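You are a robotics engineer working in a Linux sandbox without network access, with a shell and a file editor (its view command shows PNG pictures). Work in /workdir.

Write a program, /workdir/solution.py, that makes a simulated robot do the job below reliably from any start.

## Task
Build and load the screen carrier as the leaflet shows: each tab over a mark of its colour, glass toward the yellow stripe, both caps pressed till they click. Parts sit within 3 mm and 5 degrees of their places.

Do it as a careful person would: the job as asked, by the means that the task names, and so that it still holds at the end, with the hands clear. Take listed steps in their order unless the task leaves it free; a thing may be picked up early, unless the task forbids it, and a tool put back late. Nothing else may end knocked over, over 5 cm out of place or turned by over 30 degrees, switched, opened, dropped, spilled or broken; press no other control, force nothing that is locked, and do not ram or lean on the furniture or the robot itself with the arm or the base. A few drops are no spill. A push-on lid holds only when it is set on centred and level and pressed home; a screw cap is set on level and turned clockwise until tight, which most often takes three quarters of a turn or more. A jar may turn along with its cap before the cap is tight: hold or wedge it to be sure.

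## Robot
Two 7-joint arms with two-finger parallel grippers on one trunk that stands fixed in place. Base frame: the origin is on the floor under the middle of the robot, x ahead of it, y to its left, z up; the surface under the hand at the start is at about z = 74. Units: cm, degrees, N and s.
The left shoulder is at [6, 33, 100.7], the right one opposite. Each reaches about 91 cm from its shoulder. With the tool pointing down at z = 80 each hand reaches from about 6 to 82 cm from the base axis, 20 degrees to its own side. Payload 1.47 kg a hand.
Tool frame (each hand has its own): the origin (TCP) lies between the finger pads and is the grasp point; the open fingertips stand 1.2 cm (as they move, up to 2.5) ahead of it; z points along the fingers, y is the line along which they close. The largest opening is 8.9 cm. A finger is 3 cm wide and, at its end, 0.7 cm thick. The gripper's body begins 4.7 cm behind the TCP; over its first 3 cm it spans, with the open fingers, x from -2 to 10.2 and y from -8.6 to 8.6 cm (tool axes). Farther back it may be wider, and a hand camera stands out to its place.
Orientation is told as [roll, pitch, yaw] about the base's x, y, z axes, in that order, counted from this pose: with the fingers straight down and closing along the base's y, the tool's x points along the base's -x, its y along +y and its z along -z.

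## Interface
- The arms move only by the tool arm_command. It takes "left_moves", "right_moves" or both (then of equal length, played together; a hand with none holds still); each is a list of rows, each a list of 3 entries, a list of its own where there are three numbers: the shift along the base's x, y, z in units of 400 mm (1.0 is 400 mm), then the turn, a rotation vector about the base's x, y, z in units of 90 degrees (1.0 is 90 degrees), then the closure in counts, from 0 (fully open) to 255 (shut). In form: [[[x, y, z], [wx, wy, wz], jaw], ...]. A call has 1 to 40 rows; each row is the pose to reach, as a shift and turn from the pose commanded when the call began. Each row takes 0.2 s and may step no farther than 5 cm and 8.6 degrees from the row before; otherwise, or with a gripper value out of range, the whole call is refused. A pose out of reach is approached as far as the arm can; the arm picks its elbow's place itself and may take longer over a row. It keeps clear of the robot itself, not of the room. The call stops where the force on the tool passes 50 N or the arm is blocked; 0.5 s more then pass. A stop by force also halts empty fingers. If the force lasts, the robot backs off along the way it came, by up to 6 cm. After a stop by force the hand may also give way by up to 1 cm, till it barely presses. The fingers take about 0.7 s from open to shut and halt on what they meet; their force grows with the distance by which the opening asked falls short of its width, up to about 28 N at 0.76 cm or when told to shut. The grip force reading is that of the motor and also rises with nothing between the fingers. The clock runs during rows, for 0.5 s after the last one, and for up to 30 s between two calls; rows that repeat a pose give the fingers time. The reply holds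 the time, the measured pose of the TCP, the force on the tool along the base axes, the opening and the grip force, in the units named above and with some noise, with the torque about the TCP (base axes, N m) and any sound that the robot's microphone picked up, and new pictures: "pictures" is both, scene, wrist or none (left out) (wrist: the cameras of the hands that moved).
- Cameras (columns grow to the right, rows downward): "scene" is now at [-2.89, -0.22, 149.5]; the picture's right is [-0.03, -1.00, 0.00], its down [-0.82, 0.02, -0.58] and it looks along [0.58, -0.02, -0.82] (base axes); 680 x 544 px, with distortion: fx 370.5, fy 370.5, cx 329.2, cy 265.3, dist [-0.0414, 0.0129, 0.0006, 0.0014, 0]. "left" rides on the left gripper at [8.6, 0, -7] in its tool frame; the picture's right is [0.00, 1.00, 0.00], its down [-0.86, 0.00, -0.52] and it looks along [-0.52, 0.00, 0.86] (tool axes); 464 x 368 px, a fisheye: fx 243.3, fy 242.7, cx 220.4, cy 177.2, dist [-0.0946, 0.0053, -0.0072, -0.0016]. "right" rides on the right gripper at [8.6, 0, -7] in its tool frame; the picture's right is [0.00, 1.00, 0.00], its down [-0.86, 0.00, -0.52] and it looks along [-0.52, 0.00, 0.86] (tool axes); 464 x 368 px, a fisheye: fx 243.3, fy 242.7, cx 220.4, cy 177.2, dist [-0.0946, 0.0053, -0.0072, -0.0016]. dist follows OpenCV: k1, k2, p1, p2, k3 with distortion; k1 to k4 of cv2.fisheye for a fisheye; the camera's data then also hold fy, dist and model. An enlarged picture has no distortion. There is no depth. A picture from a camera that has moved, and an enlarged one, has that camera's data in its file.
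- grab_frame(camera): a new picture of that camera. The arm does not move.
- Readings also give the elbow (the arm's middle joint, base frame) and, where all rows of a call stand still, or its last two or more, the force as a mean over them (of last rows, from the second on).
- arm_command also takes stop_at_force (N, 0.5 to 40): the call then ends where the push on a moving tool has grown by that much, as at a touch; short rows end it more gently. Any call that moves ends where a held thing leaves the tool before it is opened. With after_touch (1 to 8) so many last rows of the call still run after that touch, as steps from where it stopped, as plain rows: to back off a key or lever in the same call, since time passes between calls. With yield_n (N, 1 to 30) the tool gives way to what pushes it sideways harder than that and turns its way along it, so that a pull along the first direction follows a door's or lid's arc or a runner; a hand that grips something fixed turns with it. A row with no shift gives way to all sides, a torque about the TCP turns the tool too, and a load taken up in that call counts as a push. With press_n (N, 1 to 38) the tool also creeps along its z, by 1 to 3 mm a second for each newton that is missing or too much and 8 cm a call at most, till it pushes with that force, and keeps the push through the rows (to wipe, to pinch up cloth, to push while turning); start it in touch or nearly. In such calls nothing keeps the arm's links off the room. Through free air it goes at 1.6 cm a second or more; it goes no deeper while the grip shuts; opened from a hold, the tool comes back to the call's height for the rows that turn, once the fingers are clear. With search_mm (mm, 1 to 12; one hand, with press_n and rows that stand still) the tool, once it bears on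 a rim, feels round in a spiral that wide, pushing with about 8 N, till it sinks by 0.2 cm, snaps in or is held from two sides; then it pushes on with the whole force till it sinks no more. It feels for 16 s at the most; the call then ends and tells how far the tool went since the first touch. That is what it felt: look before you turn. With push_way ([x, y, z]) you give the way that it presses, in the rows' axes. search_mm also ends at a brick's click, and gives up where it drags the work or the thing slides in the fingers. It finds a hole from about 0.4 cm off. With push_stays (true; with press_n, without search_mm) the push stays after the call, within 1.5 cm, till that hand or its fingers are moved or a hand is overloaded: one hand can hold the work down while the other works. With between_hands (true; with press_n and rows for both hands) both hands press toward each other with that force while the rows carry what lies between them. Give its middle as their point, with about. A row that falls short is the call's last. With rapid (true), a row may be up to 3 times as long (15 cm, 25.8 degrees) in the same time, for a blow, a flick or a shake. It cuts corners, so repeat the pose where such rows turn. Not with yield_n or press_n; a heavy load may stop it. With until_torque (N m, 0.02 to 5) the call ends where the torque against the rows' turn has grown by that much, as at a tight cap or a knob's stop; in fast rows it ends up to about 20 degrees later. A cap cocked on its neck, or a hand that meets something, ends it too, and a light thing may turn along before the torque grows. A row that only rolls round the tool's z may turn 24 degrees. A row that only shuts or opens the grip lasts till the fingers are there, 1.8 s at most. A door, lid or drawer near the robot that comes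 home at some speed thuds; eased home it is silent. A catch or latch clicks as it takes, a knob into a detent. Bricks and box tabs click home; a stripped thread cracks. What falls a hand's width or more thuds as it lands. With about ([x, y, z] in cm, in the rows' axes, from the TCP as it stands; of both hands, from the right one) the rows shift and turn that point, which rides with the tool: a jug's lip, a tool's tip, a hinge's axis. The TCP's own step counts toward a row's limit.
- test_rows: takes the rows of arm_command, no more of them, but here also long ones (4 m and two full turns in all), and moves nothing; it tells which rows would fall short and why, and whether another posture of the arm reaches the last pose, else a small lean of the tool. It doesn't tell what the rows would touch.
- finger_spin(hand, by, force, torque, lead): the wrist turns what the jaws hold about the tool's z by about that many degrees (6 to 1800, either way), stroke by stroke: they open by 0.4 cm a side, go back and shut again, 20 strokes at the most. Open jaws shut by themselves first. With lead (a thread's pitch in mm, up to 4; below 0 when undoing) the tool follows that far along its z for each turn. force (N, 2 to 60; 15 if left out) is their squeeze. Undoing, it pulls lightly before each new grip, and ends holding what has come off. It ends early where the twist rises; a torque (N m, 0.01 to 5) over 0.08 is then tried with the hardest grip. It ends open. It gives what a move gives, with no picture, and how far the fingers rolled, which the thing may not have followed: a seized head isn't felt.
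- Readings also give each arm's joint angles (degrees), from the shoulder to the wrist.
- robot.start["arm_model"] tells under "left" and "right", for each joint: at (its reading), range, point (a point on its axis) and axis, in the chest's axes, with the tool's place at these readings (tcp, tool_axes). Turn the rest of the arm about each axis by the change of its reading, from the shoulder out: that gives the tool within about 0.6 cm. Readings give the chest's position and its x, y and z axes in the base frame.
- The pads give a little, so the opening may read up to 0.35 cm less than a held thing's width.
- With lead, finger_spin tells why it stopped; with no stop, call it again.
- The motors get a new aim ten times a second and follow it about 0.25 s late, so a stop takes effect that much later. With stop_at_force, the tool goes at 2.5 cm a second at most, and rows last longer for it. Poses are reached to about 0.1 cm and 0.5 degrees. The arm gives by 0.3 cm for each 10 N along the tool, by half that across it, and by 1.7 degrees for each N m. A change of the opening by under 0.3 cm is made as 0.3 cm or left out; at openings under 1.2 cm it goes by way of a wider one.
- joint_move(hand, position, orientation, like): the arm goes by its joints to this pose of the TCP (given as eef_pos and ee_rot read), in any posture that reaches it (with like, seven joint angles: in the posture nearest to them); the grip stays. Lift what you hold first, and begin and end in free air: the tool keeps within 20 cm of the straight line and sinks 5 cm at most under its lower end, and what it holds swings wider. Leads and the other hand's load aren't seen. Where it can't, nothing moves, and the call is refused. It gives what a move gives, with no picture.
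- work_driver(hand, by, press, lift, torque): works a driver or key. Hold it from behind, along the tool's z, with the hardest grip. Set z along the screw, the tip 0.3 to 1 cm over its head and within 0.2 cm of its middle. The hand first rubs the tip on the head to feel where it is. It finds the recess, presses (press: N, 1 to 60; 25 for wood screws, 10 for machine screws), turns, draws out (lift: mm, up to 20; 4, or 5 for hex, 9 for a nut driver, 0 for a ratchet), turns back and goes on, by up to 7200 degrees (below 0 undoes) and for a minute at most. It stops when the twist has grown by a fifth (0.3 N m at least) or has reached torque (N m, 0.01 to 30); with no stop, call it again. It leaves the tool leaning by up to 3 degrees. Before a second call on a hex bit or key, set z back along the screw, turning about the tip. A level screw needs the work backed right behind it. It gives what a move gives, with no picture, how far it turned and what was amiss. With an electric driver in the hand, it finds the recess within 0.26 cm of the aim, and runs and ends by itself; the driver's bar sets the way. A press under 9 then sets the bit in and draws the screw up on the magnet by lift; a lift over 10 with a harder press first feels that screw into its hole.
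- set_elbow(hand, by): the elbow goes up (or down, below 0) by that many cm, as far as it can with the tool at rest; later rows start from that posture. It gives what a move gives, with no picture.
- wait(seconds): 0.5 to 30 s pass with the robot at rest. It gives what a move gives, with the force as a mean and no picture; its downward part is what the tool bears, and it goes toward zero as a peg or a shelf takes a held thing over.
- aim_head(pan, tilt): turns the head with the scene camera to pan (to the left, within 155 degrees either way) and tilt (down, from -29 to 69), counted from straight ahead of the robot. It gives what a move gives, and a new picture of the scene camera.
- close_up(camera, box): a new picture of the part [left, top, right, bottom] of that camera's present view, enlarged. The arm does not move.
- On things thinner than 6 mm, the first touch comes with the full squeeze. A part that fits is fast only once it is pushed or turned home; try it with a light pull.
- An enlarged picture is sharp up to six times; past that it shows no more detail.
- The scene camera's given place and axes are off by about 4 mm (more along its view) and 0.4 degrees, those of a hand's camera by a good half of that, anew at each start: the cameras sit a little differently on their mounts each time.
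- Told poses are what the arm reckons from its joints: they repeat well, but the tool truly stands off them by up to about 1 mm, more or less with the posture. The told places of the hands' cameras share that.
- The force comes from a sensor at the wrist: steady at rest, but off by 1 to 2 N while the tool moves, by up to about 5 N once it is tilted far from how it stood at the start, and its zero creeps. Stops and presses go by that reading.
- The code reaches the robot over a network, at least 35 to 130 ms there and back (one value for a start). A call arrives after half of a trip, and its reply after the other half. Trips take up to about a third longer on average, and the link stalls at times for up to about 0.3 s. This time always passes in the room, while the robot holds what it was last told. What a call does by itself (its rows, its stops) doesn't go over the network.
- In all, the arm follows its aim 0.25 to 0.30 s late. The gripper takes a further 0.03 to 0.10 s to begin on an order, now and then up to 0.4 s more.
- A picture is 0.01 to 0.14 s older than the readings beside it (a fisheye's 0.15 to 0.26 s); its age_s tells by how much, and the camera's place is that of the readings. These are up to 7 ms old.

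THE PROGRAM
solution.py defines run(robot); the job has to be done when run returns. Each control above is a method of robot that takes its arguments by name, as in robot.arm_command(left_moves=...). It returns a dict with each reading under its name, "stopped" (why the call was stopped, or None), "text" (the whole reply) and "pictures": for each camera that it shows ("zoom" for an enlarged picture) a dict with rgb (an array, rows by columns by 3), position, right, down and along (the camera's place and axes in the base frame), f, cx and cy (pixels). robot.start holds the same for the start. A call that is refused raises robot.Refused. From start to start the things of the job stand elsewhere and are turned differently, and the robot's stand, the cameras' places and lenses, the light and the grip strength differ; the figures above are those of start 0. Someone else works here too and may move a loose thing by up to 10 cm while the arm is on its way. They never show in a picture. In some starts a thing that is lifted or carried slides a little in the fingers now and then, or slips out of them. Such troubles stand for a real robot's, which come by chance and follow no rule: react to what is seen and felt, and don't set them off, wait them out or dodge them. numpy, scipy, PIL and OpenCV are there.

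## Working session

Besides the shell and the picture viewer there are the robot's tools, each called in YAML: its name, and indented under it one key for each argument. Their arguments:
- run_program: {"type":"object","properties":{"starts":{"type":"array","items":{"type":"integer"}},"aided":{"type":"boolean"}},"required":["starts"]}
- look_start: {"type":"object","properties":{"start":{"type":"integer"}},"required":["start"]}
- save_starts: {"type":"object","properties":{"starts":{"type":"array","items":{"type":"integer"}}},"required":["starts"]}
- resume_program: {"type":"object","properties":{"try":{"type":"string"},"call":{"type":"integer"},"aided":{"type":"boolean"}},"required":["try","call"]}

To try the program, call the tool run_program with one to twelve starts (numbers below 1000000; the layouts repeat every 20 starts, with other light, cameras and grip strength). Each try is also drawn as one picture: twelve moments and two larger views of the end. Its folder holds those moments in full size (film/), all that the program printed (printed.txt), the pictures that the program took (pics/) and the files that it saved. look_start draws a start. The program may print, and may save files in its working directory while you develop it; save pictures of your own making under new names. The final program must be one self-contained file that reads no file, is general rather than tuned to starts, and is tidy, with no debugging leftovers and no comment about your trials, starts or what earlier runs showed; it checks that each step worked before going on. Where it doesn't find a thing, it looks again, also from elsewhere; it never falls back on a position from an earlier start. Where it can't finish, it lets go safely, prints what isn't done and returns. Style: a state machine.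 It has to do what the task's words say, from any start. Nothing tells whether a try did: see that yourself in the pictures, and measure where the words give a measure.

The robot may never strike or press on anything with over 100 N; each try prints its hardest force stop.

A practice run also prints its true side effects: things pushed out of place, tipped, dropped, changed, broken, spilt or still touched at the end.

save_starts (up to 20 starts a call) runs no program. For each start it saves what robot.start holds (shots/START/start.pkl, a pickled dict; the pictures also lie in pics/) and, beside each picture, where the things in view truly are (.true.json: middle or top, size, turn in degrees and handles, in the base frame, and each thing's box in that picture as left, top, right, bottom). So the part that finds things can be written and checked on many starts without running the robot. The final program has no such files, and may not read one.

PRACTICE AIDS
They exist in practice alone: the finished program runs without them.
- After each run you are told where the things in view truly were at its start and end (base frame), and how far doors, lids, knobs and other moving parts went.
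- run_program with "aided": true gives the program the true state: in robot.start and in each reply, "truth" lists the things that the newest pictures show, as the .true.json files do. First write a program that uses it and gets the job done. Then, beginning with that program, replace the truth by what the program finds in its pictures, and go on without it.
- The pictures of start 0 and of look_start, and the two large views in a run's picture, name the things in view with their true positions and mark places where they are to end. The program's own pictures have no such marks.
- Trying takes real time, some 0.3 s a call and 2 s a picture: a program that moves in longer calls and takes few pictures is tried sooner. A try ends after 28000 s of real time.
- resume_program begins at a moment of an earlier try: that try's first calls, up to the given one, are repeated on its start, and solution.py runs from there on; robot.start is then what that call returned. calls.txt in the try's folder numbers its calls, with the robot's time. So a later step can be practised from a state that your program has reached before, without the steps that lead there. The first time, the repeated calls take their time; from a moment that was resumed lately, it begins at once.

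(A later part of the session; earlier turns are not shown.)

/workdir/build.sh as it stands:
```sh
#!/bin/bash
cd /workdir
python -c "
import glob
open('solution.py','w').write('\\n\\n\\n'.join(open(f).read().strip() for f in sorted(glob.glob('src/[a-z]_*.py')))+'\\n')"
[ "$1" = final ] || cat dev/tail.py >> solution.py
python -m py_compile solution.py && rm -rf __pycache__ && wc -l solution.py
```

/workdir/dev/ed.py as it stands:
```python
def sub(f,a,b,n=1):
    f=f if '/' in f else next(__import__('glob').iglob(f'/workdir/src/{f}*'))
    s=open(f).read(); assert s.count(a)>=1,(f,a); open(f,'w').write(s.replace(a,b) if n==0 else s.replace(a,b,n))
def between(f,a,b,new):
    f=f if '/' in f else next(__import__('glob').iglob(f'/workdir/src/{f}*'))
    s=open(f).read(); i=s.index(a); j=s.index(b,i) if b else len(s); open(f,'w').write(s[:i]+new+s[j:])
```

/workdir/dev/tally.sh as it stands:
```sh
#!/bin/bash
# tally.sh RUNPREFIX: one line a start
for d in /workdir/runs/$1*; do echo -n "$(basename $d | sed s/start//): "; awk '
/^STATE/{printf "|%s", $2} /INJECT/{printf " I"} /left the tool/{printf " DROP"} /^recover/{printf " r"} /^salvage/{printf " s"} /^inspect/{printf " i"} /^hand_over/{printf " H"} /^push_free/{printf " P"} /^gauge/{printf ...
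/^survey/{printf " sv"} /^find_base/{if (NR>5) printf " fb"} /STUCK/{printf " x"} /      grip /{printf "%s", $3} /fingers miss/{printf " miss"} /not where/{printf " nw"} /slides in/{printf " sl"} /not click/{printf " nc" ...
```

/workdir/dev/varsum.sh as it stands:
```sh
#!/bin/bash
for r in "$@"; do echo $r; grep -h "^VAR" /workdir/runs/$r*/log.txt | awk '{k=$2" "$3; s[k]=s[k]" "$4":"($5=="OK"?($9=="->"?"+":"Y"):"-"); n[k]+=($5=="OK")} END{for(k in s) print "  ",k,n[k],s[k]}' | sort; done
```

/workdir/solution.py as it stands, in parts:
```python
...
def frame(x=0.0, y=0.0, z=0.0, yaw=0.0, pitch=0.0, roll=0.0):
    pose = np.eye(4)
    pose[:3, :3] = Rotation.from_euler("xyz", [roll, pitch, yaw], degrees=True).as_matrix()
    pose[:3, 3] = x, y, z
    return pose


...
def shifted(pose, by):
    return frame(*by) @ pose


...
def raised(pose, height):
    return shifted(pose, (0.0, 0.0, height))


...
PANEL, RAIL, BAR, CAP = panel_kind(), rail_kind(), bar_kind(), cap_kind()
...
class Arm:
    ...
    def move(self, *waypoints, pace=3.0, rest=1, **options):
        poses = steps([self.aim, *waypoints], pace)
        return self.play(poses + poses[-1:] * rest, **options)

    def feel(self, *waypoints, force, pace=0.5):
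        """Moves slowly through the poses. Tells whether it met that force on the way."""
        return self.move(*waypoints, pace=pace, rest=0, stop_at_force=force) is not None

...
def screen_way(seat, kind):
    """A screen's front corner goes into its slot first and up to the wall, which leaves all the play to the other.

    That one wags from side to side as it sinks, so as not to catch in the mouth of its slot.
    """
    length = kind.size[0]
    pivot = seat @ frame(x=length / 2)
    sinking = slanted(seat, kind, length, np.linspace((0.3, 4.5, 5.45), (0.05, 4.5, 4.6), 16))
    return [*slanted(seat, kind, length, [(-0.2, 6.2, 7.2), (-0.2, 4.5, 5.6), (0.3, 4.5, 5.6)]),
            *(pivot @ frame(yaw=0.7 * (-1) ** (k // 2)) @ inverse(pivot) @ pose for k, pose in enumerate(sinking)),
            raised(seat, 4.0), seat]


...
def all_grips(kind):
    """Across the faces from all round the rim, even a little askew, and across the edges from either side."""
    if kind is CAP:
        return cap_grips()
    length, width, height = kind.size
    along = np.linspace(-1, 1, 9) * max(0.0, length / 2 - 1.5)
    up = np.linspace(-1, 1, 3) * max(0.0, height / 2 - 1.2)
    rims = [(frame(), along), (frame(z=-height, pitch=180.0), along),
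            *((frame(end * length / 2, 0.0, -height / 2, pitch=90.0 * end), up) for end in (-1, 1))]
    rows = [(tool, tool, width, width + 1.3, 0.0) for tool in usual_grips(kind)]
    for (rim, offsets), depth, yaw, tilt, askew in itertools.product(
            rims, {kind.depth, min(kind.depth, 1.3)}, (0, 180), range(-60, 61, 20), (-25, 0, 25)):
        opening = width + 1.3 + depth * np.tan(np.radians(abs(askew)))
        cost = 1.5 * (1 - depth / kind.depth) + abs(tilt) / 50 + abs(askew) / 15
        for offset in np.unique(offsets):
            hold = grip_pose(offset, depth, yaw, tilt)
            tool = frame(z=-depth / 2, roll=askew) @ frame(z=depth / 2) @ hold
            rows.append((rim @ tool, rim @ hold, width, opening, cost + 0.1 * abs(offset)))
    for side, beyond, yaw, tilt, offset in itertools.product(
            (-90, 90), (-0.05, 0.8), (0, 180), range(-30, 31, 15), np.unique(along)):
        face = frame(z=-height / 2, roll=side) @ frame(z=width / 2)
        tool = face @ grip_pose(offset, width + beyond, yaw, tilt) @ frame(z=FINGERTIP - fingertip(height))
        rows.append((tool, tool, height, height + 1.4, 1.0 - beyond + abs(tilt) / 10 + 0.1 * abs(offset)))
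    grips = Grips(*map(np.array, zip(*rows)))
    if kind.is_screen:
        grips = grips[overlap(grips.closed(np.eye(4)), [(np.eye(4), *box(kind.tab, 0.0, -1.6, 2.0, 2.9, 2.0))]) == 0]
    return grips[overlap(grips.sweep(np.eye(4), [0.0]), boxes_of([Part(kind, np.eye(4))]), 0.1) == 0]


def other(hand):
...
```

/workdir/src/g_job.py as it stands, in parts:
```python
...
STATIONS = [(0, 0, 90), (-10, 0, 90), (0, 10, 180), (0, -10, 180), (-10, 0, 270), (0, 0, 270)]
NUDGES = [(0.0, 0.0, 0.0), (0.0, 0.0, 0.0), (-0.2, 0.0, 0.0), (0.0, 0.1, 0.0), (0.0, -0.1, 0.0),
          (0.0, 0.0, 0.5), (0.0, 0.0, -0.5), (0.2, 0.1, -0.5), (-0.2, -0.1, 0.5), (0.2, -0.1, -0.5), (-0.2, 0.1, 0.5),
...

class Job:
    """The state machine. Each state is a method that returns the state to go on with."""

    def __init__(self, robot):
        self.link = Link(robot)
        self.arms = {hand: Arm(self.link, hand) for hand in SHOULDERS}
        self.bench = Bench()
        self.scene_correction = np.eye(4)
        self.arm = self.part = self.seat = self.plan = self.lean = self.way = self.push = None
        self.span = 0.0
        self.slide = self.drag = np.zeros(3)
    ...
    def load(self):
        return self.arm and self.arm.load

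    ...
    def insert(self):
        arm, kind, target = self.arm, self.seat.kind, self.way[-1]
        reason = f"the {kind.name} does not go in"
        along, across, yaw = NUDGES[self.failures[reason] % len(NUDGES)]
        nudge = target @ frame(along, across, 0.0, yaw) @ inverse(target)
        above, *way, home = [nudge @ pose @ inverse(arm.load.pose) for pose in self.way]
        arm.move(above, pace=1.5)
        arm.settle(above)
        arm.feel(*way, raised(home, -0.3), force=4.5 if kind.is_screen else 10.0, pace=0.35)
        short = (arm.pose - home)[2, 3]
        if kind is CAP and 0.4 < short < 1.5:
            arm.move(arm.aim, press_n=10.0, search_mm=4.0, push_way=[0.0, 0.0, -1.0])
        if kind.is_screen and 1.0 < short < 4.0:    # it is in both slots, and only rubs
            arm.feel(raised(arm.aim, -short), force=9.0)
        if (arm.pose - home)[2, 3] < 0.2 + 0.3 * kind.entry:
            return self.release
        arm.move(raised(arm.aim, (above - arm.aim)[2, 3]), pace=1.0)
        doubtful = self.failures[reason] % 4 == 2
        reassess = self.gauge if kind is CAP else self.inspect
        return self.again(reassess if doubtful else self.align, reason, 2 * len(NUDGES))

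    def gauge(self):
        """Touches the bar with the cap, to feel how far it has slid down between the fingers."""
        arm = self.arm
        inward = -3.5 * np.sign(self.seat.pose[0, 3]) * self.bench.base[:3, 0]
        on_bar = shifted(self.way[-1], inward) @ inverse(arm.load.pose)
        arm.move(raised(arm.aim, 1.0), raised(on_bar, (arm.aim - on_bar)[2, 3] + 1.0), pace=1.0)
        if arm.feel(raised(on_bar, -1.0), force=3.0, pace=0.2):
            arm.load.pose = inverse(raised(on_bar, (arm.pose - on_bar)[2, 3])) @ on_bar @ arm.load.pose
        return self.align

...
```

resume_program:
  try: "055_start1036"
  call: 177
  aided: false

```text
start 1036: the program ran to its end; ended at 903 s after 270 calls; force stops 0; side effects: carrier screen is still touched; picture: runs/060_start1036/film.png
truly, at the start (base frame, cm): carrier base middle [70.3, -6.6, 74.8], turned 93.0 degrees; ribbed side panel middle [62.5, 21.1, 77.8], turned -99.0 degrees; notched cross rail middle [61.4, 13.9, 77.3], turned -9.0 degrees; ribbed side panel middle [61.9, 17.3, 77.8], turned -99.0 degrees; notched cross rail middle [60.8, 10.1, 77.3], turned -9.0 degrees; keeper bar middle [73.6, 29.6, 74.5], turned 89.0 degrees; green-tabbed screen middle [64.0, -29.5, 78.9], turned -86.0 degrees; green-tabbed screen middle [55.3, -30.1, 78.9], turned -86.0 degrees; green-tabbed screen middle [69.7, -29.1, 78.9], turned 94.0 degrees; purple-tabbed screen middle [52.4, -30.3, 79.0], turned -86.0 degrees; purple-tabbed screen middle [61.1, -29.7, 79.0], turned 94.0 degrees; red-tabbed screen middle [58.2, -29.9, 79.1], turned -86.0 degrees; red-tabbed screen middle [66.9, -29.3, 79.1], turned -86.0 degrees; locking cap middle [70.9, -44.6, 74.8], turned 162.0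 degrees; locking cap middle [91.6, -39.2, 74.8], turned 37.0 degrees; slotted screen holder middle [61.1, -29.7, 75.1], turned -86.0 degrees
truly, at the end (base frame, cm): carrier base middle [58.9, -6.8, 74.8], turned 93.0 degrees; ribbed side panel middle [59.3, -15.1, 77.9], turned 93.0 degrees; notched cross rail middle [68.2, -6.2, 82.6], turned -87.0 degrees; ribbed side panel middle [58.5, 1.6, 77.9], turned -87.0 degrees; notched cross rail middle [49.5, -7.3, 82.6], turned -87.0 degrees; keeper bar middle [73.6, 29.6, 74.5], turned 89.0 degrees; green-tabbed screen middle [64.0, -29.5, 78.9], turned -86.0 degrees; green-tabbed screen middle [55.3, -30.1, 78.9], turned -86.0 degrees; green-tabbed screen middle [69.7, -29.1, 78.9], turned 94.0 degrees; purple-tabbed screen middle [52.4, -30.3, 79.0], turned -86.0 degrees; purple-tabbed screen middle [61.1, -29.7, 79.0], turned 94.0 degrees; red-tabbed screen middle [58.2, -29.9, 79.1], turned -86.0 degrees; red-tabbed screen middle [51.8, -7.0, 86.4], turned 93.0 degrees; locking cap middle [70.9, -44.6, 74.8], turned 162.0 degrees; locking cap middle [91.6, -39.2, 74.8], turned 37.0 degrees; slotted screen holder middle [61.1, -29.7, 75.1], turned -86.0 degrees
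```

```bash
cd /workdir && dev/varsum.sh 060; grep "^VAR" runs/060*/log.txt | grep "NO\|->"
```

```text
060
   -0.1 1 10  0.0:+ -0.25:Y 0.25:Y -0.12:Y 0.12:+ 0.0:Y -0.25:Y 0.25:Y -0.12:Y 0.12:+
   -0.2 0 8  0.0:- -0.25:Y 0.25:Y -0.12:- 0.12:Y 0.0:Y -0.25:Y 0.25:Y -0.12:Y 0.12:Y
   -0.2 1 10  0.0:Y -0.25:Y 0.25:Y -0.12:Y 0.12:+ 0.0:Y -0.25:Y 0.25:Y -0.12:Y 0.12:Y
   0.0 1 10  0.0:Y -0.25:Y 0.25:Y -0.12:Y 0.12:Y 0.0:Y -0.25:Y 0.25:Y -0.12:Y 0.12:Y
VAR -0.2 0 0.0 NO h4.9 a+0.04 Fa-1.3
VAR -0.1 1 0.0 OK h4.8 a-0.05 Fa-1.0 -> h3.4 a-0.34 Fa-0.2
VAR -0.2 0 -0.12 NO h4.7 a-0.24 Fa-0.4
VAR -0.2 1 0.12 OK h4.8 a+0.26 Fa+0.4 -> h3.5 a+0.02 Fa-0.1
VAR -0.1 1 0.12 OK h4.7 a+0.16 Fa+1.2 -> h3.4 a-0.12 Fa+0.4
VAR -0.1 1 0.12 OK h4.8 a+0.17 Fa+1.6 -> h3.3 a-0.07 Fa+0.1
```

```bash
cd /workdir && python3 - <<'E'
import sys; sys.path.insert(0,'dev')
from ed import *
sub('e_plan','[(-0.2, 6.2, 7.2), (-0.2, 4.5, 5.6), (0.3, 4.5, 5.6)]','[(-0.1, 6.2, 7.2), (-0.1, 4.5, 5.6), (0.3, 4.5, 5.6)]')
between('g_job','        short = (arm.pose - home)[2, 3]\n        if kind is CAP','        if (arm.pose - home)[2, 3] < 0.2','''        if kind.is_screen:
            self.ease_in(way, home)
        if kind is CAP and 0.4 < (arm.pose - home)[2, 3] < 1.5:
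            arm.move(arm.aim, press_n=10.0, search_mm=4.0, push_way=[0.0, 0.0, -1.0])
''')
sub('g_job','''    def gauge(self):''','''    def ease_in(self, way, home):
        """Goes on with a screen that has only met the wall of its slot early, or rubs in both slots."""
        arm, along = self.arm, self.way[-1][:3, 0]
        if 4.0 < (arm.pose - home)[2, 3] < 5.4:
            foot = arm.load.pose @ frame(z=-arm.load.kind.size[2])
            early = np.clip(((arm.pose - way[1]) @ foot)[:3, 3] @ along, -0.35, 0.0) * along
            rest = [shifted(pose, early) for pose in way[2:]]
            arm.feel(*rest, shifted(raised(home, -0.3), early / 2), force=4.5, pace=0.35)
        short = (arm.pose - home)[2, 3]
        if 1.0 < short < 4.0:
            arm.feel(raised(arm.aim, -short), force=9.0)

    def gauge(self):''')
between('g_job','NUDGES = [','\n\nclass Job','''NUDGES = [(0.0, 0.0, 0.0), (0.0, 0.0, 0.0), (-0.2, 0.0, 0.0), (0.2, 0.0, 0.0), (0.0, 0.1, 0.0), (0.0, -0.1, 0.0),
          (0.0, 0.0, 0.5), (0.0, 0.0, -0.5), (0.2, 0.1, -0.5), (-0.2, -0.1, 0.5), (0.2, -0.1, -0.5), (-0.2, 0.1, 0.5),
          (0.0, 0.2, 0.0), (0.0, -0.2, 0.0), (0.4, 0.0, 0.0), (-0.4, 0.0, 0.0)]    # along, across, yaw
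''')
E
./build.sh; awk 'length>120 {print FILENAME": "FNR}' src/*.py; grep -n "def insert" -A34 src/g_job.py; python3 -c "import ast;ast.parse(open('solution.py').read())"
```

```text
2803 solution.py
281:    def insert(self):
282-        arm, kind, target = self.arm, self.seat.kind, self.way[-1]
283-        reason = f"the {kind.name} does not go in"
284-        along, across, yaw = NUDGES[self.failures[reason] % len(NUDGES)]
285-        nudge = target @ frame(along, across, 0.0, yaw) @ inverse(target)
286-        above, *way, home = [nudge @ pose @ inverse(arm.load.pose) for pose in self.way]
287-        arm.move(above, pace=1.5)
288-        arm.settle(above)
289-        arm.feel(*way, raised(home, -0.3), force=4.5 if kind.is_screen else 10.0, pace=0.35)
290-        if kind.is_screen:
291-            self.ease_in(way, home)
292-        if kind is CAP and 0.4 < (arm.pose - home)[2, 3] < 1.5:
293-            arm.move(arm.aim, press_n=10.0, search_mm=4.0, push_way=[0.0, 0.0, -1.0])
294-        if (arm.pose - home)[2, 3] < 0.2 + 0.3 * kind.entry:
295-            return self.release
296-        arm.move(raised(arm.aim, (above - arm.aim)[2, 3]), pace=1.0)
297-        doubtful = self.failures[reason] % 4 == 2
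298-        reassess = self.gauge if kind is CAP else self.inspect
299-        return self.again(reassess if doubtful else self.align, reason, 2 * len(NUDGES))
300-
301-    def ease_in(self, way, home):
302-        """Goes on with a screen that has only met the wall of its slot early, or rubs in both slots."""
303-        arm, along = self.arm, self.way[-1][:3, 0]
304-        if 4.0 < (arm.pose - home)[2, 3] < 5.4:
305-            foot = arm.load.pose @ frame(z=-arm.load.kind.size[2])
306-            early = np.clip(((arm.pose - way[1]) @ foot)[:3, 3] @ along, -0.35, 0.0) * along
307-            rest = [shifted(pose, early) for pose in way[2:]]
308-            arm.feel(*rest, shifted(raised(home, -0.3), early / 2), force=4.5, pace=0.35)
309-        short = (arm.pose - home)[2, 3]
310-        if 1.0 < short < 4.0:
311-            arm.feel(raised(arm.aim, -short), force=9.0)
312-
313-    def gauge(self):
314-        """Touches the bar with the cap, to feel how far it has slid down between the fingers."""
315-        arm = self.arm
```

run_program:
  starts: [1044,1045,1046,1047,1048,1049,1050,1051,1052,1053,1054,1055]
  aided: false

```text
start 1044: the program ran to its end; ended at 570 s after 289 calls; force stops 0; side effects: none; picture: runs/061_start1044/film.png
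truly, at the start (base frame, cm): carrier base middle [56.5, -5.2, 74.8], turned -75.0 degrees; ribbed side panel middle [62.9, 25.6, 77.8], turned -93.0 degrees; notched cross rail middle [62.6, 18.3, 77.3], turned -3.0 degrees; ribbed side panel middle [62.7, 21.8, 77.8], turned -93.0 degrees; notched cross rail middle [62.4, 14.5, 77.3], turned -3.0 degrees; keeper bar middle [60.9, 41.3, 74.5], turned -97.0 degrees; green-tabbed screen middle [64.0, -32.8, 78.9], turned -85.0 degrees; green-tabbed screen middle [55.4, -33.6, 78.9], turned -85.0 degrees; green-tabbed screen middle [69.8, -32.3, 78.9], turned 95.0 degrees; purple-tabbed screen middle [52.5, -33.8, 79.0], turned -85.0 degrees; purple-tabbed screen middle [61.2, -33.1, 79.0], turned 95.0 degrees; red-tabbed screen middle [58.3, -33.3, 79.1], turned -85.0 degrees; red-tabbed screen middle [66.9, -32.5, 79.1], turned -85.0 degrees; locking cap middle [40.6, -45.7, 74.8], turned 116.0 degrees; locking cap middle [39.8, -26.5, 74.8], turned 18.0 degrees; slotted panel holder middle [62.7, 20.2, 74.7], turned -93.0 degrees
truly, at the end (base frame, cm): carrier base middle [56.5, -5.2, 74.8], turned -75.0 degrees; ribbed side panel middle [54.2, 2.8, 77.9], turned -75.0 degrees; notched cross rail middle [47.4, -7.7, 82.6], turned -75.0 degrees; ribbed side panel middle [58.6, -13.3, 77.9], turned 105.0 degrees; notched cross rail middle [65.5, -2.8, 82.6], turned 105.0 degrees; keeper bar middle [56.5, -5.3, 83.7], turned 105.0 degrees; green-tabbed screen middle [51.7, -6.6, 79.9], turned -75.0 degrees; green-tabbed screen middle [54.1, -5.9, 79.9], turned -75.0 degrees; green-tabbed screen middle [49.5, -7.2, 79.9], turned -75.0 degrees; purple-tabbed screen middle [58.8, -4.7, 80.0], turned -75.0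 degrees; purple-tabbed screen middle [56.4, -5.3, 80.0], turned -75.0 degrees; red-tabbed screen middle [61.0, -4.0, 80.1], turned -75.0 degrees; red-tabbed screen middle [63.3, -3.4, 80.1], turned -75.0 degrees; locking cap middle [65.5, -2.8, 85.1], turned 162.0 degrees; locking cap middle [47.4, -7.7, 85.1], turned 33.0 degrees; slotted screen holder middle [61.2, -33.1, 75.1], turned -85.0 degrees
The carrier is built and loaded.

start 1045: the program ran to its end; ended at 714 s after 353 calls; force stops 0; side effects: none; picture: runs/061_start1045/film.png
truly, at the start (base frame, cm): carrier base middle [58.6, -1.2, 74.8], turned -103.0 degrees; ribbed side panel middle [57.5, 27.3, 77.8], turned -85.0 degrees; notched cross rail middle [58.2, 20.1, 77.3], turned 5.0 degrees; ribbed side panel middle [57.9, 23.5, 77.8], turned -85.0 degrees; notched cross rail middle [58.5, 16.3, 77.3], turned 5.0 degrees; keeper bar middle [54.9, 36.2, 74.5], turned 97.0 degrees; green-tabbed screen middle [64.8, -28.7, 78.9], turned -97.0 degrees; green-tabbed screen middle [56.1, -27.7, 78.9], turned -97.0 degrees; green-tabbed screen middle [70.5, -29.4, 78.9], turned 83.0 degrees; purple-tabbed screen middle [53.3, -27.3, 79.0], turned -97.0 degrees; purple-tabbed screen middle [61.9, -28.4, 79.0], turned 83.0 degrees; red-tabbed screen middle [59.0, -28.0, 79.1], turned -97.0 degrees; red-tabbed screen middle [67.7, -29.1, 79.1], turned -97.0 degrees; locking cap middle [47.1, -22.4, 74.8], turned 23.0 degrees; locking cap middle [46.5, -30.8, 74.8], turned -77.0 degrees; slotted panel holder middle [58.0, 22.0, 74.7], turned -85.0 degrees
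truly, at the end (base frame, cm): carrier base middle [58.6, -1.3, 74.8], turned -103.0 degrees; ribbed side panel middle [56.7, -9.4, 77.9], turned 77.0 degrees; notched cross rail middle [49.3, 0.8, 82.6], turned 78.0 degrees; ribbed side panel middle [60.3, 6.9, 77.9], turned -103.0 degrees; notched cross rail middle [67.7, -3.3, 82.6], turned 78.0 degrees; keeper bar middle [58.4, -1.3, 83.7], turned 78.0 degrees; green-tabbed screen middle [53.9, -0.1, 79.9], turned -102.0 degrees; green-tabbed screen middle [56.1, -0.6, 79.9], turned -102.0 degrees; green-tabbed screen middle [51.5, 0.4, 79.9], turned -103.0 degrees; purple-tabbed screen middle [60.8, -1.7, 80.0], turned -103.0 degrees; purple-tabbed screen middle [58.5, -1.2, 80.0], turned -103.0 degrees; red-tabbed screen middle [63.2, -2.2, 80.1], turned -103.0 degrees; red-tabbed screen middle [65.5, -2.7, 80.1], turned -102.0 degrees; locking cap middle [49.3, 0.8, 85.1], turned -136.0 degrees; locking cap middle [67.7, -3.3, 85.1], turned -159.0 degrees
The carrier is built and loaded.

start 1046: the program ran to its end; ended at 589 s after 298 calls; force stops 0; side effects: none; picture: runs/061_start1046/film.png
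truly, at the start (base frame, cm): carrier base middle [55.2, -6.8, 74.8], turned 102.0 degrees; ribbed side panel middle [49.7, 21.3, 77.8], turned -88.0 degrees; notched cross rail middle [50.0, 14.0, 77.3], turned 2.0 degrees; ribbed side panel middle [49.9, 17.5, 77.8], turned -88.0 degrees; notched cross rail middle [50.2, 10.2, 77.3], turned 2.0 degrees; keeper bar middle [55.3, 35.5, 74.5], turned 68.0 degrees; green-tabbed screen middle [62.7, -33.4, 78.9], turned -88.0 degrees; green-tabbed screen middle [54.0, -33.7, 78.9], turned -88.0 degrees; green-tabbed screen middle [68.5, -33.2, 78.9], turned 92.0 degrees; purple-tabbed screen middle [51.1, -33.8, 79.0], turned -88.0 degrees; purple-tabbed screen middle [59.8, -33.5, 79.0], turned 92.0 degrees; red-tabbed screen middle [56.9, -33.6, 79.1], turned -88.0 degrees; red-tabbed screen middle [65.6, -33.3, 79.1], turned -88.0 degrees; locking cap middle [53.8, -57.7, 74.8], turned -48.0 degrees; locking cap middle [45.2, -27.6, 74.8], turned 120.0 degrees; slotted panel holder middle [49.9, 15.9, 74.7], turned -88.0 degrees
truly, at the end (base frame, cm): carrier base middle [55.2, -6.8, 74.8], turned 102.0 degrees; ribbed side panel middle [53.5, 1.3, 77.9], turned -77.0 degrees; notched cross rail middle [64.4, -4.8, 82.6], turned 102.0 degrees; ribbed side panel middle [57.0, -15.0, 77.9], turned 102.0 degrees; notched cross rail middle [46.1, -8.9, 82.6], turned -78.0 degrees; keeper bar middle [55.3, -6.8, 83.7], turned 103.0 degrees; green-tabbed screen middle [60.0, -5.8, 79.9], turned 102.0 degrees; green-tabbed screen middle [57.6, -6.3, 79.9], turned 102.0 degrees; green-tabbed screen middle [62.3, -5.3, 79.9], turned 102.0 degrees; purple-tabbed screen middle [52.9, -7.4, 80.0], turned 102.0 degrees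; purple-tabbed screen middle [55.3, -6.8, 80.0], turned 102.0 degrees; red-tabbed screen middle [50.6, -7.9, 80.1], turned 102.0 degrees; red-tabbed screen middle [48.3, -8.4, 80.1], turned 102.0 degrees; locking cap middle [46.1, -8.9, 85.1], turned 115.0 degrees; locking cap middle [64.4, -4.8, 85.1], turned 149.0 degrees; slotted screen holder middle [59.8, -33.5, 75.1], turned -88.0 degrees
The carrier is built and loaded.

start 1047: the program ran to its end; ended at 605 s after 316 calls; force stops 0; side effects: none; picture: runs/061_start1047/film.png
truly, at the start (base frame, cm): carrier base middle [60.4, 9.3, 74.8], turned -2.0 degrees; ribbed side panel middle [62.9, 37.5, 77.8], turned -81.0 degrees; notched cross rail middle [64.1, 30.4, 77.3], turned 9.0 degrees; ribbed side panel middle [63.6, 33.8, 77.8], turned -81.0 degrees; notched cross rail middle [64.8, 26.6, 77.3], turned 9.0 degrees; keeper bar middle [73.9, 52.0, 74.5], turned 61.0 degrees; green-tabbed screen middle [72.6, -14.6, 78.9], turned -91.0 degrees; green-tabbed screen middle [63.9, -14.4, 78.9], turned -91.0 degrees; green-tabbed screen middle [78.4, -14.7, 78.9], turned 89.0 degrees; purple-tabbed screen middle [61.0, -14.4, 79.0], turned -91.0 degrees; purple-tabbed screen middle [69.7, -14.6, 79.0], turned 89.0 degrees; red-tabbed screen middle [66.8, -14.5, 79.1], turned -91.0 degrees; red-tabbed screen middle [75.5, -14.7, 79.1], turned -91.0 degrees; locking cap middle [87.1, -20.9, 74.8], turned -81.0 degrees; locking cap middle [80.3, -28.7, 74.8], turned -55.0 degrees
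truly, at the end (base frame, cm): carrier base middle [60.4, 9.3, 74.8], turned -2.0 degrees; ribbed side panel middle [68.8, 9.0, 77.9], turned 178.0 degrees; notched cross rail middle [60.1, -0.2, 82.6], turned -2.0 degrees; ribbed side panel middle [52.1, 9.6, 77.9], turned -2.0 degrees; notched cross rail middle [60.7, 18.7, 82.6], turned -2.0 degrees; keeper bar middle [60.4, 9.2, 83.7], turned 179.0 degrees; green-tabbed screen middle [60.3, 4.5, 79.9], turned -2.0 degrees; green-tabbed screen middle [60.3, 6.9, 79.9], turned -2.0 degrees; green-tabbed screen middle [60.2, 2.1, 79.9], turned -2.0 degrees; purple-tabbed screen middle [60.5, 11.6, 80.0], turned -2.0 degrees; purple-tabbed screen middle [60.4, 9.3, 80.0], turned -2.0 degrees; red-tabbed screen middle [60.6, 16.5, 80.1], turned -2.0 degrees; red-tabbed screen middle [60.6, 14.0, 80.1], turned -2.0 degrees; locking cap middle [60.1, -0.2, 85.1], turned 171.0 degrees; locking cap middle [60.7, 18.7, 85.1], turned 4.0 degrees
The carrier is built and loaded.

start 1048: the program ran to its end; ended at 430 s after 215 calls; force stops 0; side effects: none; picture: runs/061_start1048/film.png
truly, at the start (base frame, cm): carrier base middle [67.1, 1.0, 74.8], turned -99.0 degrees; ribbed side panel middle [65.3, 30.8, 77.8], turned -105.0 degrees; notched cross rail middle [63.5, 23.8, 77.3], turned -15.0 degrees; ribbed side panel middle [64.4, 27.1, 77.8], turned -105.0 degrees; notched cross rail middle [62.5, 20.1, 77.3], turned -15.0 degrees; keeper bar middle [67.8, 45.4, 74.5], turned 67.0 degrees; green-tabbed screen middle [69.6, -23.1, 78.9], turned -84.0 degrees; green-tabbed screen middle [60.9, -23.9, 78.9], turned -84.0 degrees; green-tabbed screen middle [75.3, -22.5, 78.9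], turned 96.0 degrees; purple-tabbed screen middle [58.0, -24.2, 79.0], turned -84.0 degrees; purple-tabbed screen middle [66.7, -23.4, 79.0], turned 96.0 degrees; red-tabbed screen middle [63.8, -23.7, 79.1], turned -84.0 degrees; red-tabbed screen middle [72.5, -22.8, 79.1], turned -84.0 degrees; locking cap middle [61.4, -41.5, 74.8], turned 20.0 degrees; locking cap middle [50.4, -22.5, 74.8], turned -123.0 degrees; slotted panel holder middle [64.0, 25.6, 74.7], turned -105.0 degrees
truly, at the end (base frame, cm): carrier base middle [74.2, 1.8, 74.8], turned -99.0 degrees; ribbed side panel middle [65.3, 30.8, 77.8], turned -105.0 degrees; notched cross rail middle [63.5, 23.8, 77.3], turned -15.0 degrees; ribbed side panel middle [64.4, 27.1, 77.8], turned -105.0 degrees; notched cross rail middle [62.5, 20.1, 77.3], turned -15.0 degrees; keeper bar middle [67.8, 45.4, 74.5], turned 67.0 degrees; green-tabbed screen middle [69.6, -23.1, 78.9], turned -84.0 degrees; green-tabbed screen middle [60.9, -23.9, 78.9], turned -84.0 degrees; green-tabbed screen middle [75.3, -22.5, 78.9], turned 96.0 degrees; purple-tabbed screen middle [58.0, -24.2, 79.0], turned -84.0 degrees; purple-tabbed screen middle [66.7, -23.4, 79.0], turned 96.0 degrees; red-tabbed screen middle [63.8, -23.7, 79.1], turned -84.0 degrees; red-tabbed screen middle [72.5, -22.8, 79.1], turned -84.0 degrees; locking cap middle [61.4, -41.5, 74.8], turned 20.0 degrees; locking cap middle [50.4, -22.5, 74.8], turned -123.0 degrees
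Stopped because the base is lost from sight. Not done: side panel, side panel, cross rail, cross rail, red screen, red screen, purple screen, purple screen, green screen, green screen, green screen, keeper bar, cap, cap

start 1049: the program ran to its end; ended at 577 s after 305 calls; force stops 0; side effects: none; picture: runs/061_start1049/film.png
truly, at the start (base frame, cm): carrier base middle [59.2, 5.0, 74.8], turned -91.0 degrees; ribbed side panel middle [62.1, 31.1, 77.8], turned -95.0 degrees; notched cross rail middle [61.5, 23.8, 77.3], turned -5.0 degrees; ribbed side panel middle [61.8, 27.3, 77.8], turned -95.0 degrees; notched cross rail middle [61.2, 20.0, 77.3], turned -5.0 degrees; keeper bar middle [68.7, 49.9, 74.5], turned -31.0 degrees; green-tabbed screen middle [61.7, -20.7, 78.9], turned -104.0 degrees; green-tabbed screen middle [53.2, -18.6, 78.9], turned -104.0 degrees; green-tabbed screen middle [67.3, -22.1, 78.9], turned 76.0 degrees; purple-tabbed screen middle [50.4, -17.9, 79.0], turned -104.0 degrees; purple-tabbed screen middle [58.9, -20.0, 79.0], turned 76.0 degrees; red-tabbed screen middle [56.1, -19.3, 79.1], turned -104.0 degrees; red-tabbed screen middle [64.5, -21.4, 79.1], turned -104.0 degrees; locking cap middle [72.5, -36.8, 74.8], turned -57.0 degrees; locking cap middle [52.8, -36.5, 74.8], turned 26.0 degrees; slotted screen holder middle [58.9, -20.0, 75.1], turned -104.0 degrees
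truly, at the end (base frame, cm): carrier base middle [59.2, 5.0, 74.8], turned -91.0 degrees; ribbed side panel middle [59.3, 13.3, 77.9], turned -91.0 degrees; notched cross rail middle [68.7, 4.9, 82.6], turned 90.0 degrees; ribbed side panel middle [59.2, -3.4, 77.9], turned 89.0 degrees; notched cross rail middle [49.9, 5.1, 82.6], turned 90.0 degrees; keeper bar middle [59.3, 4.9, 83.7], turned -90.0 degrees; green-tabbed screen middle [54.4, 5.0, 79.9], turned -90.0 degrees; green-tabbed screen middle [56.8, 5.0, 79.9], turned -90.0 degrees; green-tabbed screen middle [52.1, 5.1, 79.9], turned -90.0 degrees; purple-tabbed screen middle [61.6, 4.9, 80.0], turned -91.0 degrees; purple-tabbed screen middle [59.2, 5.0, 80.0], turned -90.0 degrees; red-tabbed screen middle [64.0, 4.9, 80.1], turned -91.0 degrees; red-tabbed screen middle [66.4, 4.9, 80.1], turned -91.0 degrees; locking cap middle [68.7, 4.9, 85.1], turned 48.0 degrees; locking cap middle [49.9, 5.1, 85.1], turned 70.0 degrees
The carrier is built and loaded.

start 1050: the program ran to its end; ended at 674 s after 342 calls; force stops 0; side effects: none; picture: runs/061_start1050/film.png
truly, at the start (base frame, cm): carrier base middle [68.7, 2.7, 74.8], turned -83.0 degrees; ribbed side panel middle [70.4, 29.5, 77.8], turned -91.0 degrees; notched cross rail middle [70.2, 22.2, 77.3], turned -1.0 degrees; ribbed side panel middle [70.3, 25.7, 77.8], turned -91.0 degrees; notched cross rail middle [70.2, 18.4, 77.3], turned -1.0 degrees; keeper bar middle [64.6, 41.9, 74.5], turned 95.0 degrees; green-tabbed screen middle [73.8, -22.2, 78.9], turned -82.0 degrees; green-tabbed screen middle [65.2, -23.4, 78.9], turned -82.0 degrees; green-tabbed screen middle [79.6, -21.4, 78.9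], turned 98.0 degrees; purple-tabbed screen middle [62.3, -23.8, 79.0], turned -82.0 degrees; purple-tabbed screen middle [70.9, -22.6, 79.0], turned 98.0 degrees; red-tabbed screen middle [68.1, -23.0, 79.1], turned -82.0 degrees; red-tabbed screen middle [76.7, -21.8, 79.1], turned -82.0 degrees; locking cap middle [53.1, -20.0, 74.8], turned -131.0 degrees; locking cap middle [64.2, -45.6, 74.8], turned 26.0 degrees; slotted screen holder middle [70.9, -22.6, 75.1], turned -82.0 degrees
truly, at the end (base frame, cm): carrier base middle [58.3, 2.0, 74.8], turned -83.0 degrees; ribbed side panel middle [57.3, 10.3, 77.9], turned -83.0 degrees; notched cross rail middle [67.7, 3.2, 82.6], turned 97.0 degrees; ribbed side panel middle [59.4, -6.3, 77.9], turned 97.0 degrees; notched cross rail middle [49.0, 0.8, 82.6], turned 97.0 degrees; keeper bar middle [58.3, 1.9, 83.7], turned -82.0 degrees; green-tabbed screen middle [53.7, 1.4, 79.9], turned -83.0 degrees; green-tabbed screen middle [56.0, 1.7, 79.9], turned -83.0 degrees; green-tabbed screen middle [51.3, 1.1, 79.9], turned -83.0 degrees; purple-tabbed screen middle [60.7, 2.3, 80.0], turned -83.0 degrees; purple-tabbed screen middle [58.4, 2.0, 80.0], turned -83.0 degrees; red-tabbed screen middle [63.2, 2.6, 80.1], turned -83.0 degrees; red-tabbed screen middle [65.5, 2.9, 80.1], turned -83.0 degrees; locking cap middle [49.0, 0.8, 85.1], turned 146.0 degrees; locking cap middle [67.7, 3.2, 85.1], turned 124.0 degrees
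The carrier is built and loaded.

start 1051: the program ran to its end; ended at 885 s after 415 calls; force stops 0; side effects: none; picture: runs/061_start1051/film.png
truly, at the start (base frame, cm): carrier base middle [65.8, -4.4, 74.8], turned -74.0 degrees; ribbed side panel middle [68.8, 23.6, 77.8], turned -88.0 degrees; notched cross rail middle [69.0, 16.3, 77.3], turned 2.0 degrees; ribbed side panel middle [68.9, 19.8, 77.8], turned -88.0 degrees; notched cross rail middle [69.2, 12.5, 77.3], turned 2.0 degrees; keeper bar middle [60.3, 41.5, 74.5], turned -137.0 degrees; green-tabbed screen middle [73.8, -30.2, 78.9], turned -92.0 degrees; green-tabbed screen middle [65.2, -29.8, 78.9], turned -92.0 degrees; green-tabbed screen middle [79.6, -30.4, 78.9], turned 88.0 degrees; purple-tabbed screen middle [62.3, -29.7, 79.0], turned -92.0 degrees; purple-tabbed screen middle [71.0, -30.1, 79.0], turned 88.0 degrees; red-tabbed screen middle [68.1, -29.9, 79.1], turned -92.0 degrees; red-tabbed screen middle [76.7, -30.3, 79.1], turned -92.0 degrees; locking cap middle [73.4, -45.0, 74.8], turned -8.0 degrees; locking cap middle [56.5, -32.9, 74.8], turned 32.0 degrees; slotted screen holder middle [71.0, -30.1, 75.1], turned -92.0 degrees
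truly, at the end (base frame, cm): carrier base middle [60.7, -5.1, 74.8], turned -75.0 degrees; ribbed side panel middle [62.9, -13.1, 77.9], turned 105.0 degrees; notched cross rail middle [69.8, -2.5, 82.6], turned -75.0 degrees; ribbed side panel middle [58.5, 3.0, 77.9], turned -74.0 degrees; notched cross rail middle [51.6, -7.6, 82.6], turned -75.0 degrees; keeper bar middle [60.7, -5.2, 83.7], turned -74.0 degrees; green-tabbed screen middle [56.2, -6.4, 79.9], turned -75.0 degrees; green-tabbed screen middle [58.5, -5.7, 79.9], turned -75.0 degrees; green-tabbed screen middle [53.9, -7.0, 79.9], turned -75.0 degrees; purple-tabbed screen middle [63.1, -4.4, 80.0], turned -75.0 degrees; purple-tabbed screen middle [60.8, -5.1, 80.0], turned -75.0 degrees; red-tabbed screen middle [65.4, -3.8, 80.1], turned -75.0 degrees; red-tabbed screen middle [67.7, -3.2, 80.1], turned -75.0 degrees; locking cap middle [69.8, -2.5, 85.1], turned 57.0 degrees; locking cap middle [51.6, -7.6, 85.1], turned -48.0 degrees
The carrier is built and loaded.

start 1052: the program ran to its end; ended at 785 s after 393 calls; force stops 0; side effects: none; picture: runs/061_start1052/film.png
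truly, at the start (base frame, cm): carrier base middle [65.4, 11.5, 74.8], turned 171.0 degrees; ribbed side panel middle [71.6, 41.5, 77.8], turned -92.0 degrees; notched cross rail middle [71.3, 34.2, 77.3], turned -2.0 degrees; ribbed side panel middle [71.4, 37.7, 77.8], turned -92.0 degrees; notched cross rail middle [71.2, 30.4, 77.3], turned -2.0 degrees; keeper bar middle [66.1, 56.9, 74.5], turned -31.0 degrees; green-tabbed screen middle [72.0, -15.6, 78.9], turned -99.0 degrees; green-tabbed screen middle [63.4, -14.2, 78.9], turned -99.0 degrees; green-tabbed screen middle [77.7, -16.5, 78.9], turned 81.0 degrees; purple-tabbed screen middle [60.5, -13.8, 79.0], turned -99.0 degrees; purple-tabbed screen middle [69.1, -15.1, 79.0], turned 81.0 degrees; red-tabbed screen middle [66.2, -14.7, 79.1], turned -99.0 degrees; red-tabbed screen middle [74.8, -16.0, 79.1], turned -99.0 degrees; locking cap middle [87.5, -15.6, 74.8], turned 68.0 degrees; locking cap middle [66.2, -29.4, 74.8], turned 106.0 degrees
truly, at the end (base frame, cm): carrier base middle [59.2, 11.7, 74.8], turned 171.0 degrees; ribbed side panel middle [67.4, 10.4, 77.9], turned 171.0 degrees; notched cross rail middle [57.7, 2.3, 82.6], turned -9.0 degrees; ribbed side panel middle [50.9, 13.0, 77.9], turned -9.0 degrees; notched cross rail middle [60.7, 20.9, 82.6], turned -9.0 degrees; keeper bar middle [59.2, 11.7, 83.7], turned -9.0 degrees; green-tabbed screen middle [60.4, 18.7, 79.9], turned 171.0 degrees; green-tabbed screen middle [60.0, 16.3, 79.9], turned 171.0 degrees; green-tabbed screen middle [59.6, 14.0, 79.9], turned 171.0 degrees; purple-tabbed screen middle [58.9, 9.2, 80.0], turned 171.0 degrees; purple-tabbed screen middle [59.3, 11.7, 80.0], turned 171.0 degrees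; red-tabbed screen middle [58.5, 6.9, 80.1], turned 171.0 degrees; red-tabbed screen middle [58.1, 4.5, 80.1], turned 171.0 degrees; locking cap middle [60.7, 20.9, 85.1], turned 139.0 degrees; locking cap middle [57.7, 2.3, 85.1], turned -53.0 degrees
The carrier is built and loaded.

start 1053: the program ran to its end; ended at 614 s after 313 calls; force stops 0; side effects: none; picture: runs/061_start1053/film.png
truly, at the start (base frame, cm): carrier base middle [49.3, -4.8, 74.8], turned 179.0 degrees; ribbed side panel middle [44.8, 24.7, 77.8], turned -77.0 degrees; notched cross rail middle [46.4, 17.6, 77.3], turned 13.0 degrees; ribbed side panel middle [45.6, 21.0, 77.8], turned -77.0 degrees; notched cross rail middle [47.2, 13.9, 77.3], turned 13.0 degrees; keeper bar middle [44.4, 40.3, 74.5], turned -87.0 degrees; green-tabbed screen middle [43.2, -29.7, 78.9], turned -98.0 degrees; green-tabbed screen middle [34.6, -28.5, 78.9], turned -98.0 degrees; green-tabbed screen middle [49.0, -30.4, 78.9], turned 82.0 degrees; purple-tabbed screen middle [31.7, -28.1, 79.0], turned -98.0 degrees; purple-tabbed screen middle [40.3, -29.3, 79.0], turned 82.0 degrees; red-tabbed screen middle [37.5, -28.9, 79.1], turned -98.0 degrees; red-tabbed screen middle [46.1, -30.0, 79.1], turned -98.0 degrees; locking cap middle [66.5, -29.7, 74.8], turned -114.0 degrees; locking cap middle [46.5, -44.8, 74.8], turned -86.0 degrees; carrier leaflet middle [76.4, -3.0, 87.3], turned -98.0 degrees
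truly, at the end (base frame, cm): carrier base middle [49.3, -4.7, 74.8], turned 179.0 degrees; ribbed side panel middle [41.0, -4.6, 77.9], turned -1.0 degrees; notched cross rail middle [49.2, -14.2, 82.6], turned -1.0 degrees; ribbed side panel middle [57.7, -4.9, 77.9], turned 179.0 degrees; notched cross rail middle [49.4, 4.7, 82.6], turned -1.0 degrees; keeper bar middle [49.4, -4.7, 83.7], turned -1.0 degrees; green-tabbed screen middle [49.4, 0.0, 79.9], turned 179.0 degrees; green-tabbed screen middle [49.3, -2.4, 79.9], turned 179.0 degrees; green-tabbed screen middle [49.4, 2.4, 79.9], turned 179.0 degrees; purple-tabbed screen middle [49.3, -7.2, 80.0], turned 179.0 degrees; purple-tabbed screen middle [49.3, -4.8, 80.0], turned 179.0 degrees; red-tabbed screen middle [49.3, -9.5, 80.1], turned 179.0 degrees; red-tabbed screen middle [49.2, -11.9, 80.1], turned 179.0 degrees; locking cap middle [49.2, -14.2, 85.1], turned 95.0 degrees; locking cap middle [49.4, 4.7, 85.1], turned -58.0 degrees; slotted screen holder middle [40.3, -29.3, 75.1], turned -98.0 degrees
The carrier is built and loaded.

start 1054: the program ran to its end; ended at 704 s after 357 calls; force stops 0; side effects: none; picture: runs/061_start1054/film.png
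truly, at the start (base frame, cm): carrier base middle [65.8, -2.2, 74.8], turned -85.0 degrees; ribbed side panel middle [66.2, 27.2, 77.8], turned -91.0 degrees; notched cross rail middle [66.0, 19.9, 77.3], turned -1.0 degrees; ribbed side panel middle [66.1, 23.4, 77.8], turned -91.0 degrees; notched cross rail middle [65.9, 16.1, 77.3], turned -1.0 degrees; keeper bar middle [59.9, 43.4, 74.5], turned -98.0 degrees; green-tabbed screen middle [68.2, -26.8, 78.9], turned -83.0 degrees; green-tabbed screen middle [59.6, -27.9, 78.9], turned -83.0 degrees; green-tabbed screen middle [74.0, -26.2, 78.9], turned 97.0 degrees; purple-tabbed screen middle [56.7, -28.2, 79.0], turned -83.0 degrees; purple-tabbed screen middle [65.3, -27.2, 79.0], turned 97.0 degrees; red-tabbed screen middle [62.5, -27.5, 79.1], turned -83.0 degrees; red-tabbed screen middle [71.1, -26.5, 79.1], turned -83.0 degrees; locking cap middle [64.8, -44.7, 74.8], turned -76.0 degrees; locking cap middle [55.7, -42.3, 74.8], turned 50.0 degrees
truly, at the end (base frame, cm): carrier base middle [58.1, -3.2, 74.8], turned -85.0 degrees; ribbed side panel middle [57.3, 5.1, 77.9], turned -85.0 degrees; notched cross rail middle [48.7, -4.0, 82.6], turned -85.0 degrees; ribbed side panel middle [58.8, -11.5, 77.9], turned 95.0 degrees; notched cross rail middle [67.5, -2.3, 82.6], turned -85.0 degrees; keeper bar middle [58.0, -3.2, 83.7], turned 96.0 degrees; green-tabbed screen middle [53.3, -3.7, 79.9], turned -85.0 degrees; green-tabbed screen middle [55.7, -3.5, 79.9], turned -85.0 degrees; green-tabbed screen middle [50.8, -3.9, 79.9], turned -85.0 degrees; purple-tabbed screen middle [60.5, -3.1, 80.0], turned -85.0 degrees; purple-tabbed screen middle [58.1, -3.3, 80.0], turned -85.0 degrees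; red-tabbed screen middle [62.9, -2.9, 80.1], turned -85.0 degrees; red-tabbed screen middle [65.2, -2.6, 80.1], turned -85.0 degrees; locking cap middle [67.5, -2.3, 85.1], turned -41.0 degrees; locking cap middle [48.7, -4.0, 85.1], turned -122.0 degrees
The carrier is built and loaded.

start 1055: the program ran to its end; ended at 669 s after 345 calls; force stops 0; side effects: none; picture: runs/061_start1055/film.png
truly, at the start (base frame, cm): carrier base middle [58.6, 4.9, 74.8], turned -92.0 degrees; ribbed side panel middle [56.0, 32.0, 77.8], turned -96.0 degrees; notched cross rail middle [55.2, 24.7, 77.3], turned -6.0 degrees; ribbed side panel middle [55.5, 28.2, 77.8], turned -96.0 degrees; notched cross rail middle [54.8, 21.0, 77.3], turned -6.0 degrees; keeper bar middle [67.4, 49.2, 74.5], turned -1.0 degrees; green-tabbed screen middle [60.0, -19.4, 78.9], turned -103.0 degrees; green-tabbed screen middle [51.6, -17.4, 78.9], turned -103.0 degrees; green-tabbed screen middle [65.7, -20.7, 78.9], turned 77.0 degrees; purple-tabbed screen middle [48.8, -16.7, 79.0], turned -103.0 degrees; purple-tabbed screen middle [57.2, -18.7, 79.0], turned 77.0 degrees; red-tabbed screen middle [54.4, -18.0, 79.1], turned -103.0 degrees; red-tabbed screen middle [62.9, -20.0, 79.1], turned -103.0 degrees; locking cap middle [76.7, -27.2, 74.8], turned 138.0 degrees; locking cap middle [74.8, -35.4, 74.8], turned 163.0 degrees; slotted panel holder middle [55.4, 26.6, 74.7], turned -96.0 degrees
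truly, at the end (base frame, cm): carrier base middle [58.6, 4.9, 74.8], turned -91.0 degrees; ribbed side panel middle [58.8, 13.2, 77.9], turned -91.0 degrees; notched cross rail middle [68.1, 4.6, 82.6], turned 89.0 degrees; ribbed side panel middle [58.5, -3.5, 77.9], turned 88.0 degrees; notched cross rail middle [49.3, 5.1, 82.6], turned 89.0 degrees; keeper bar middle [58.6, 4.8, 83.7], turned -91.0 degrees; green-tabbed screen middle [53.8, 5.0, 79.9], turned -91.0 degrees; green-tabbed screen middle [56.2, 5.0, 79.9], turned -91.0 degrees; green-tabbed screen middle [51.4, 5.1, 79.9], turned -91.0 degrees; purple-tabbed screen middle [61.1, 4.8, 80.0], turned -91.0 degrees; purple-tabbed screen middle [58.7, 4.9, 80.0], turned -91.0 degrees; red-tabbed screen middle [63.4, 4.8, 80.1], turned -91.0 degrees; red-tabbed screen middle [65.9, 4.7, 80.1], turned -91.0 degrees; locking cap middle [68.1, 4.6, 85.1], turned -178.0 degrees; locking cap middle [49.3, 5.1, 85.1], turned -153.0 degrees
The carrier is built and loaded.
```

```bash
cd /workdir; dev/tally.sh 061
```

```text
061_1044: |14 DONE
061_1045: |4 DROP r sc4.2 i|11 DROP r sc0.7 i|14 DONE
061_1046: |14 DONE
061_1047: |12 sv|14 DONE
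061_1048:  fb fb fb fb GIVE UP the base is lost from sight
061_1049: |14 DONE
061_1050: |14 DONE
061_1051: |10 x|11 DROP r sc0.7 i|13 nw miss miss miss r sc15.7 U r|14 DONE
061_1052: |4 nw nw nw r sc4.5 i|8 x x x i|12 sv x|14 DONE
061_1053: |3 DROP r sc0.6 i|14 DONE
061_1054: |2 x|3 sl i|12 miss nw sv|13 x|14 DONE
061_1055: |3 DROP r sc8.0 i H i|7 x|14 DONE
```

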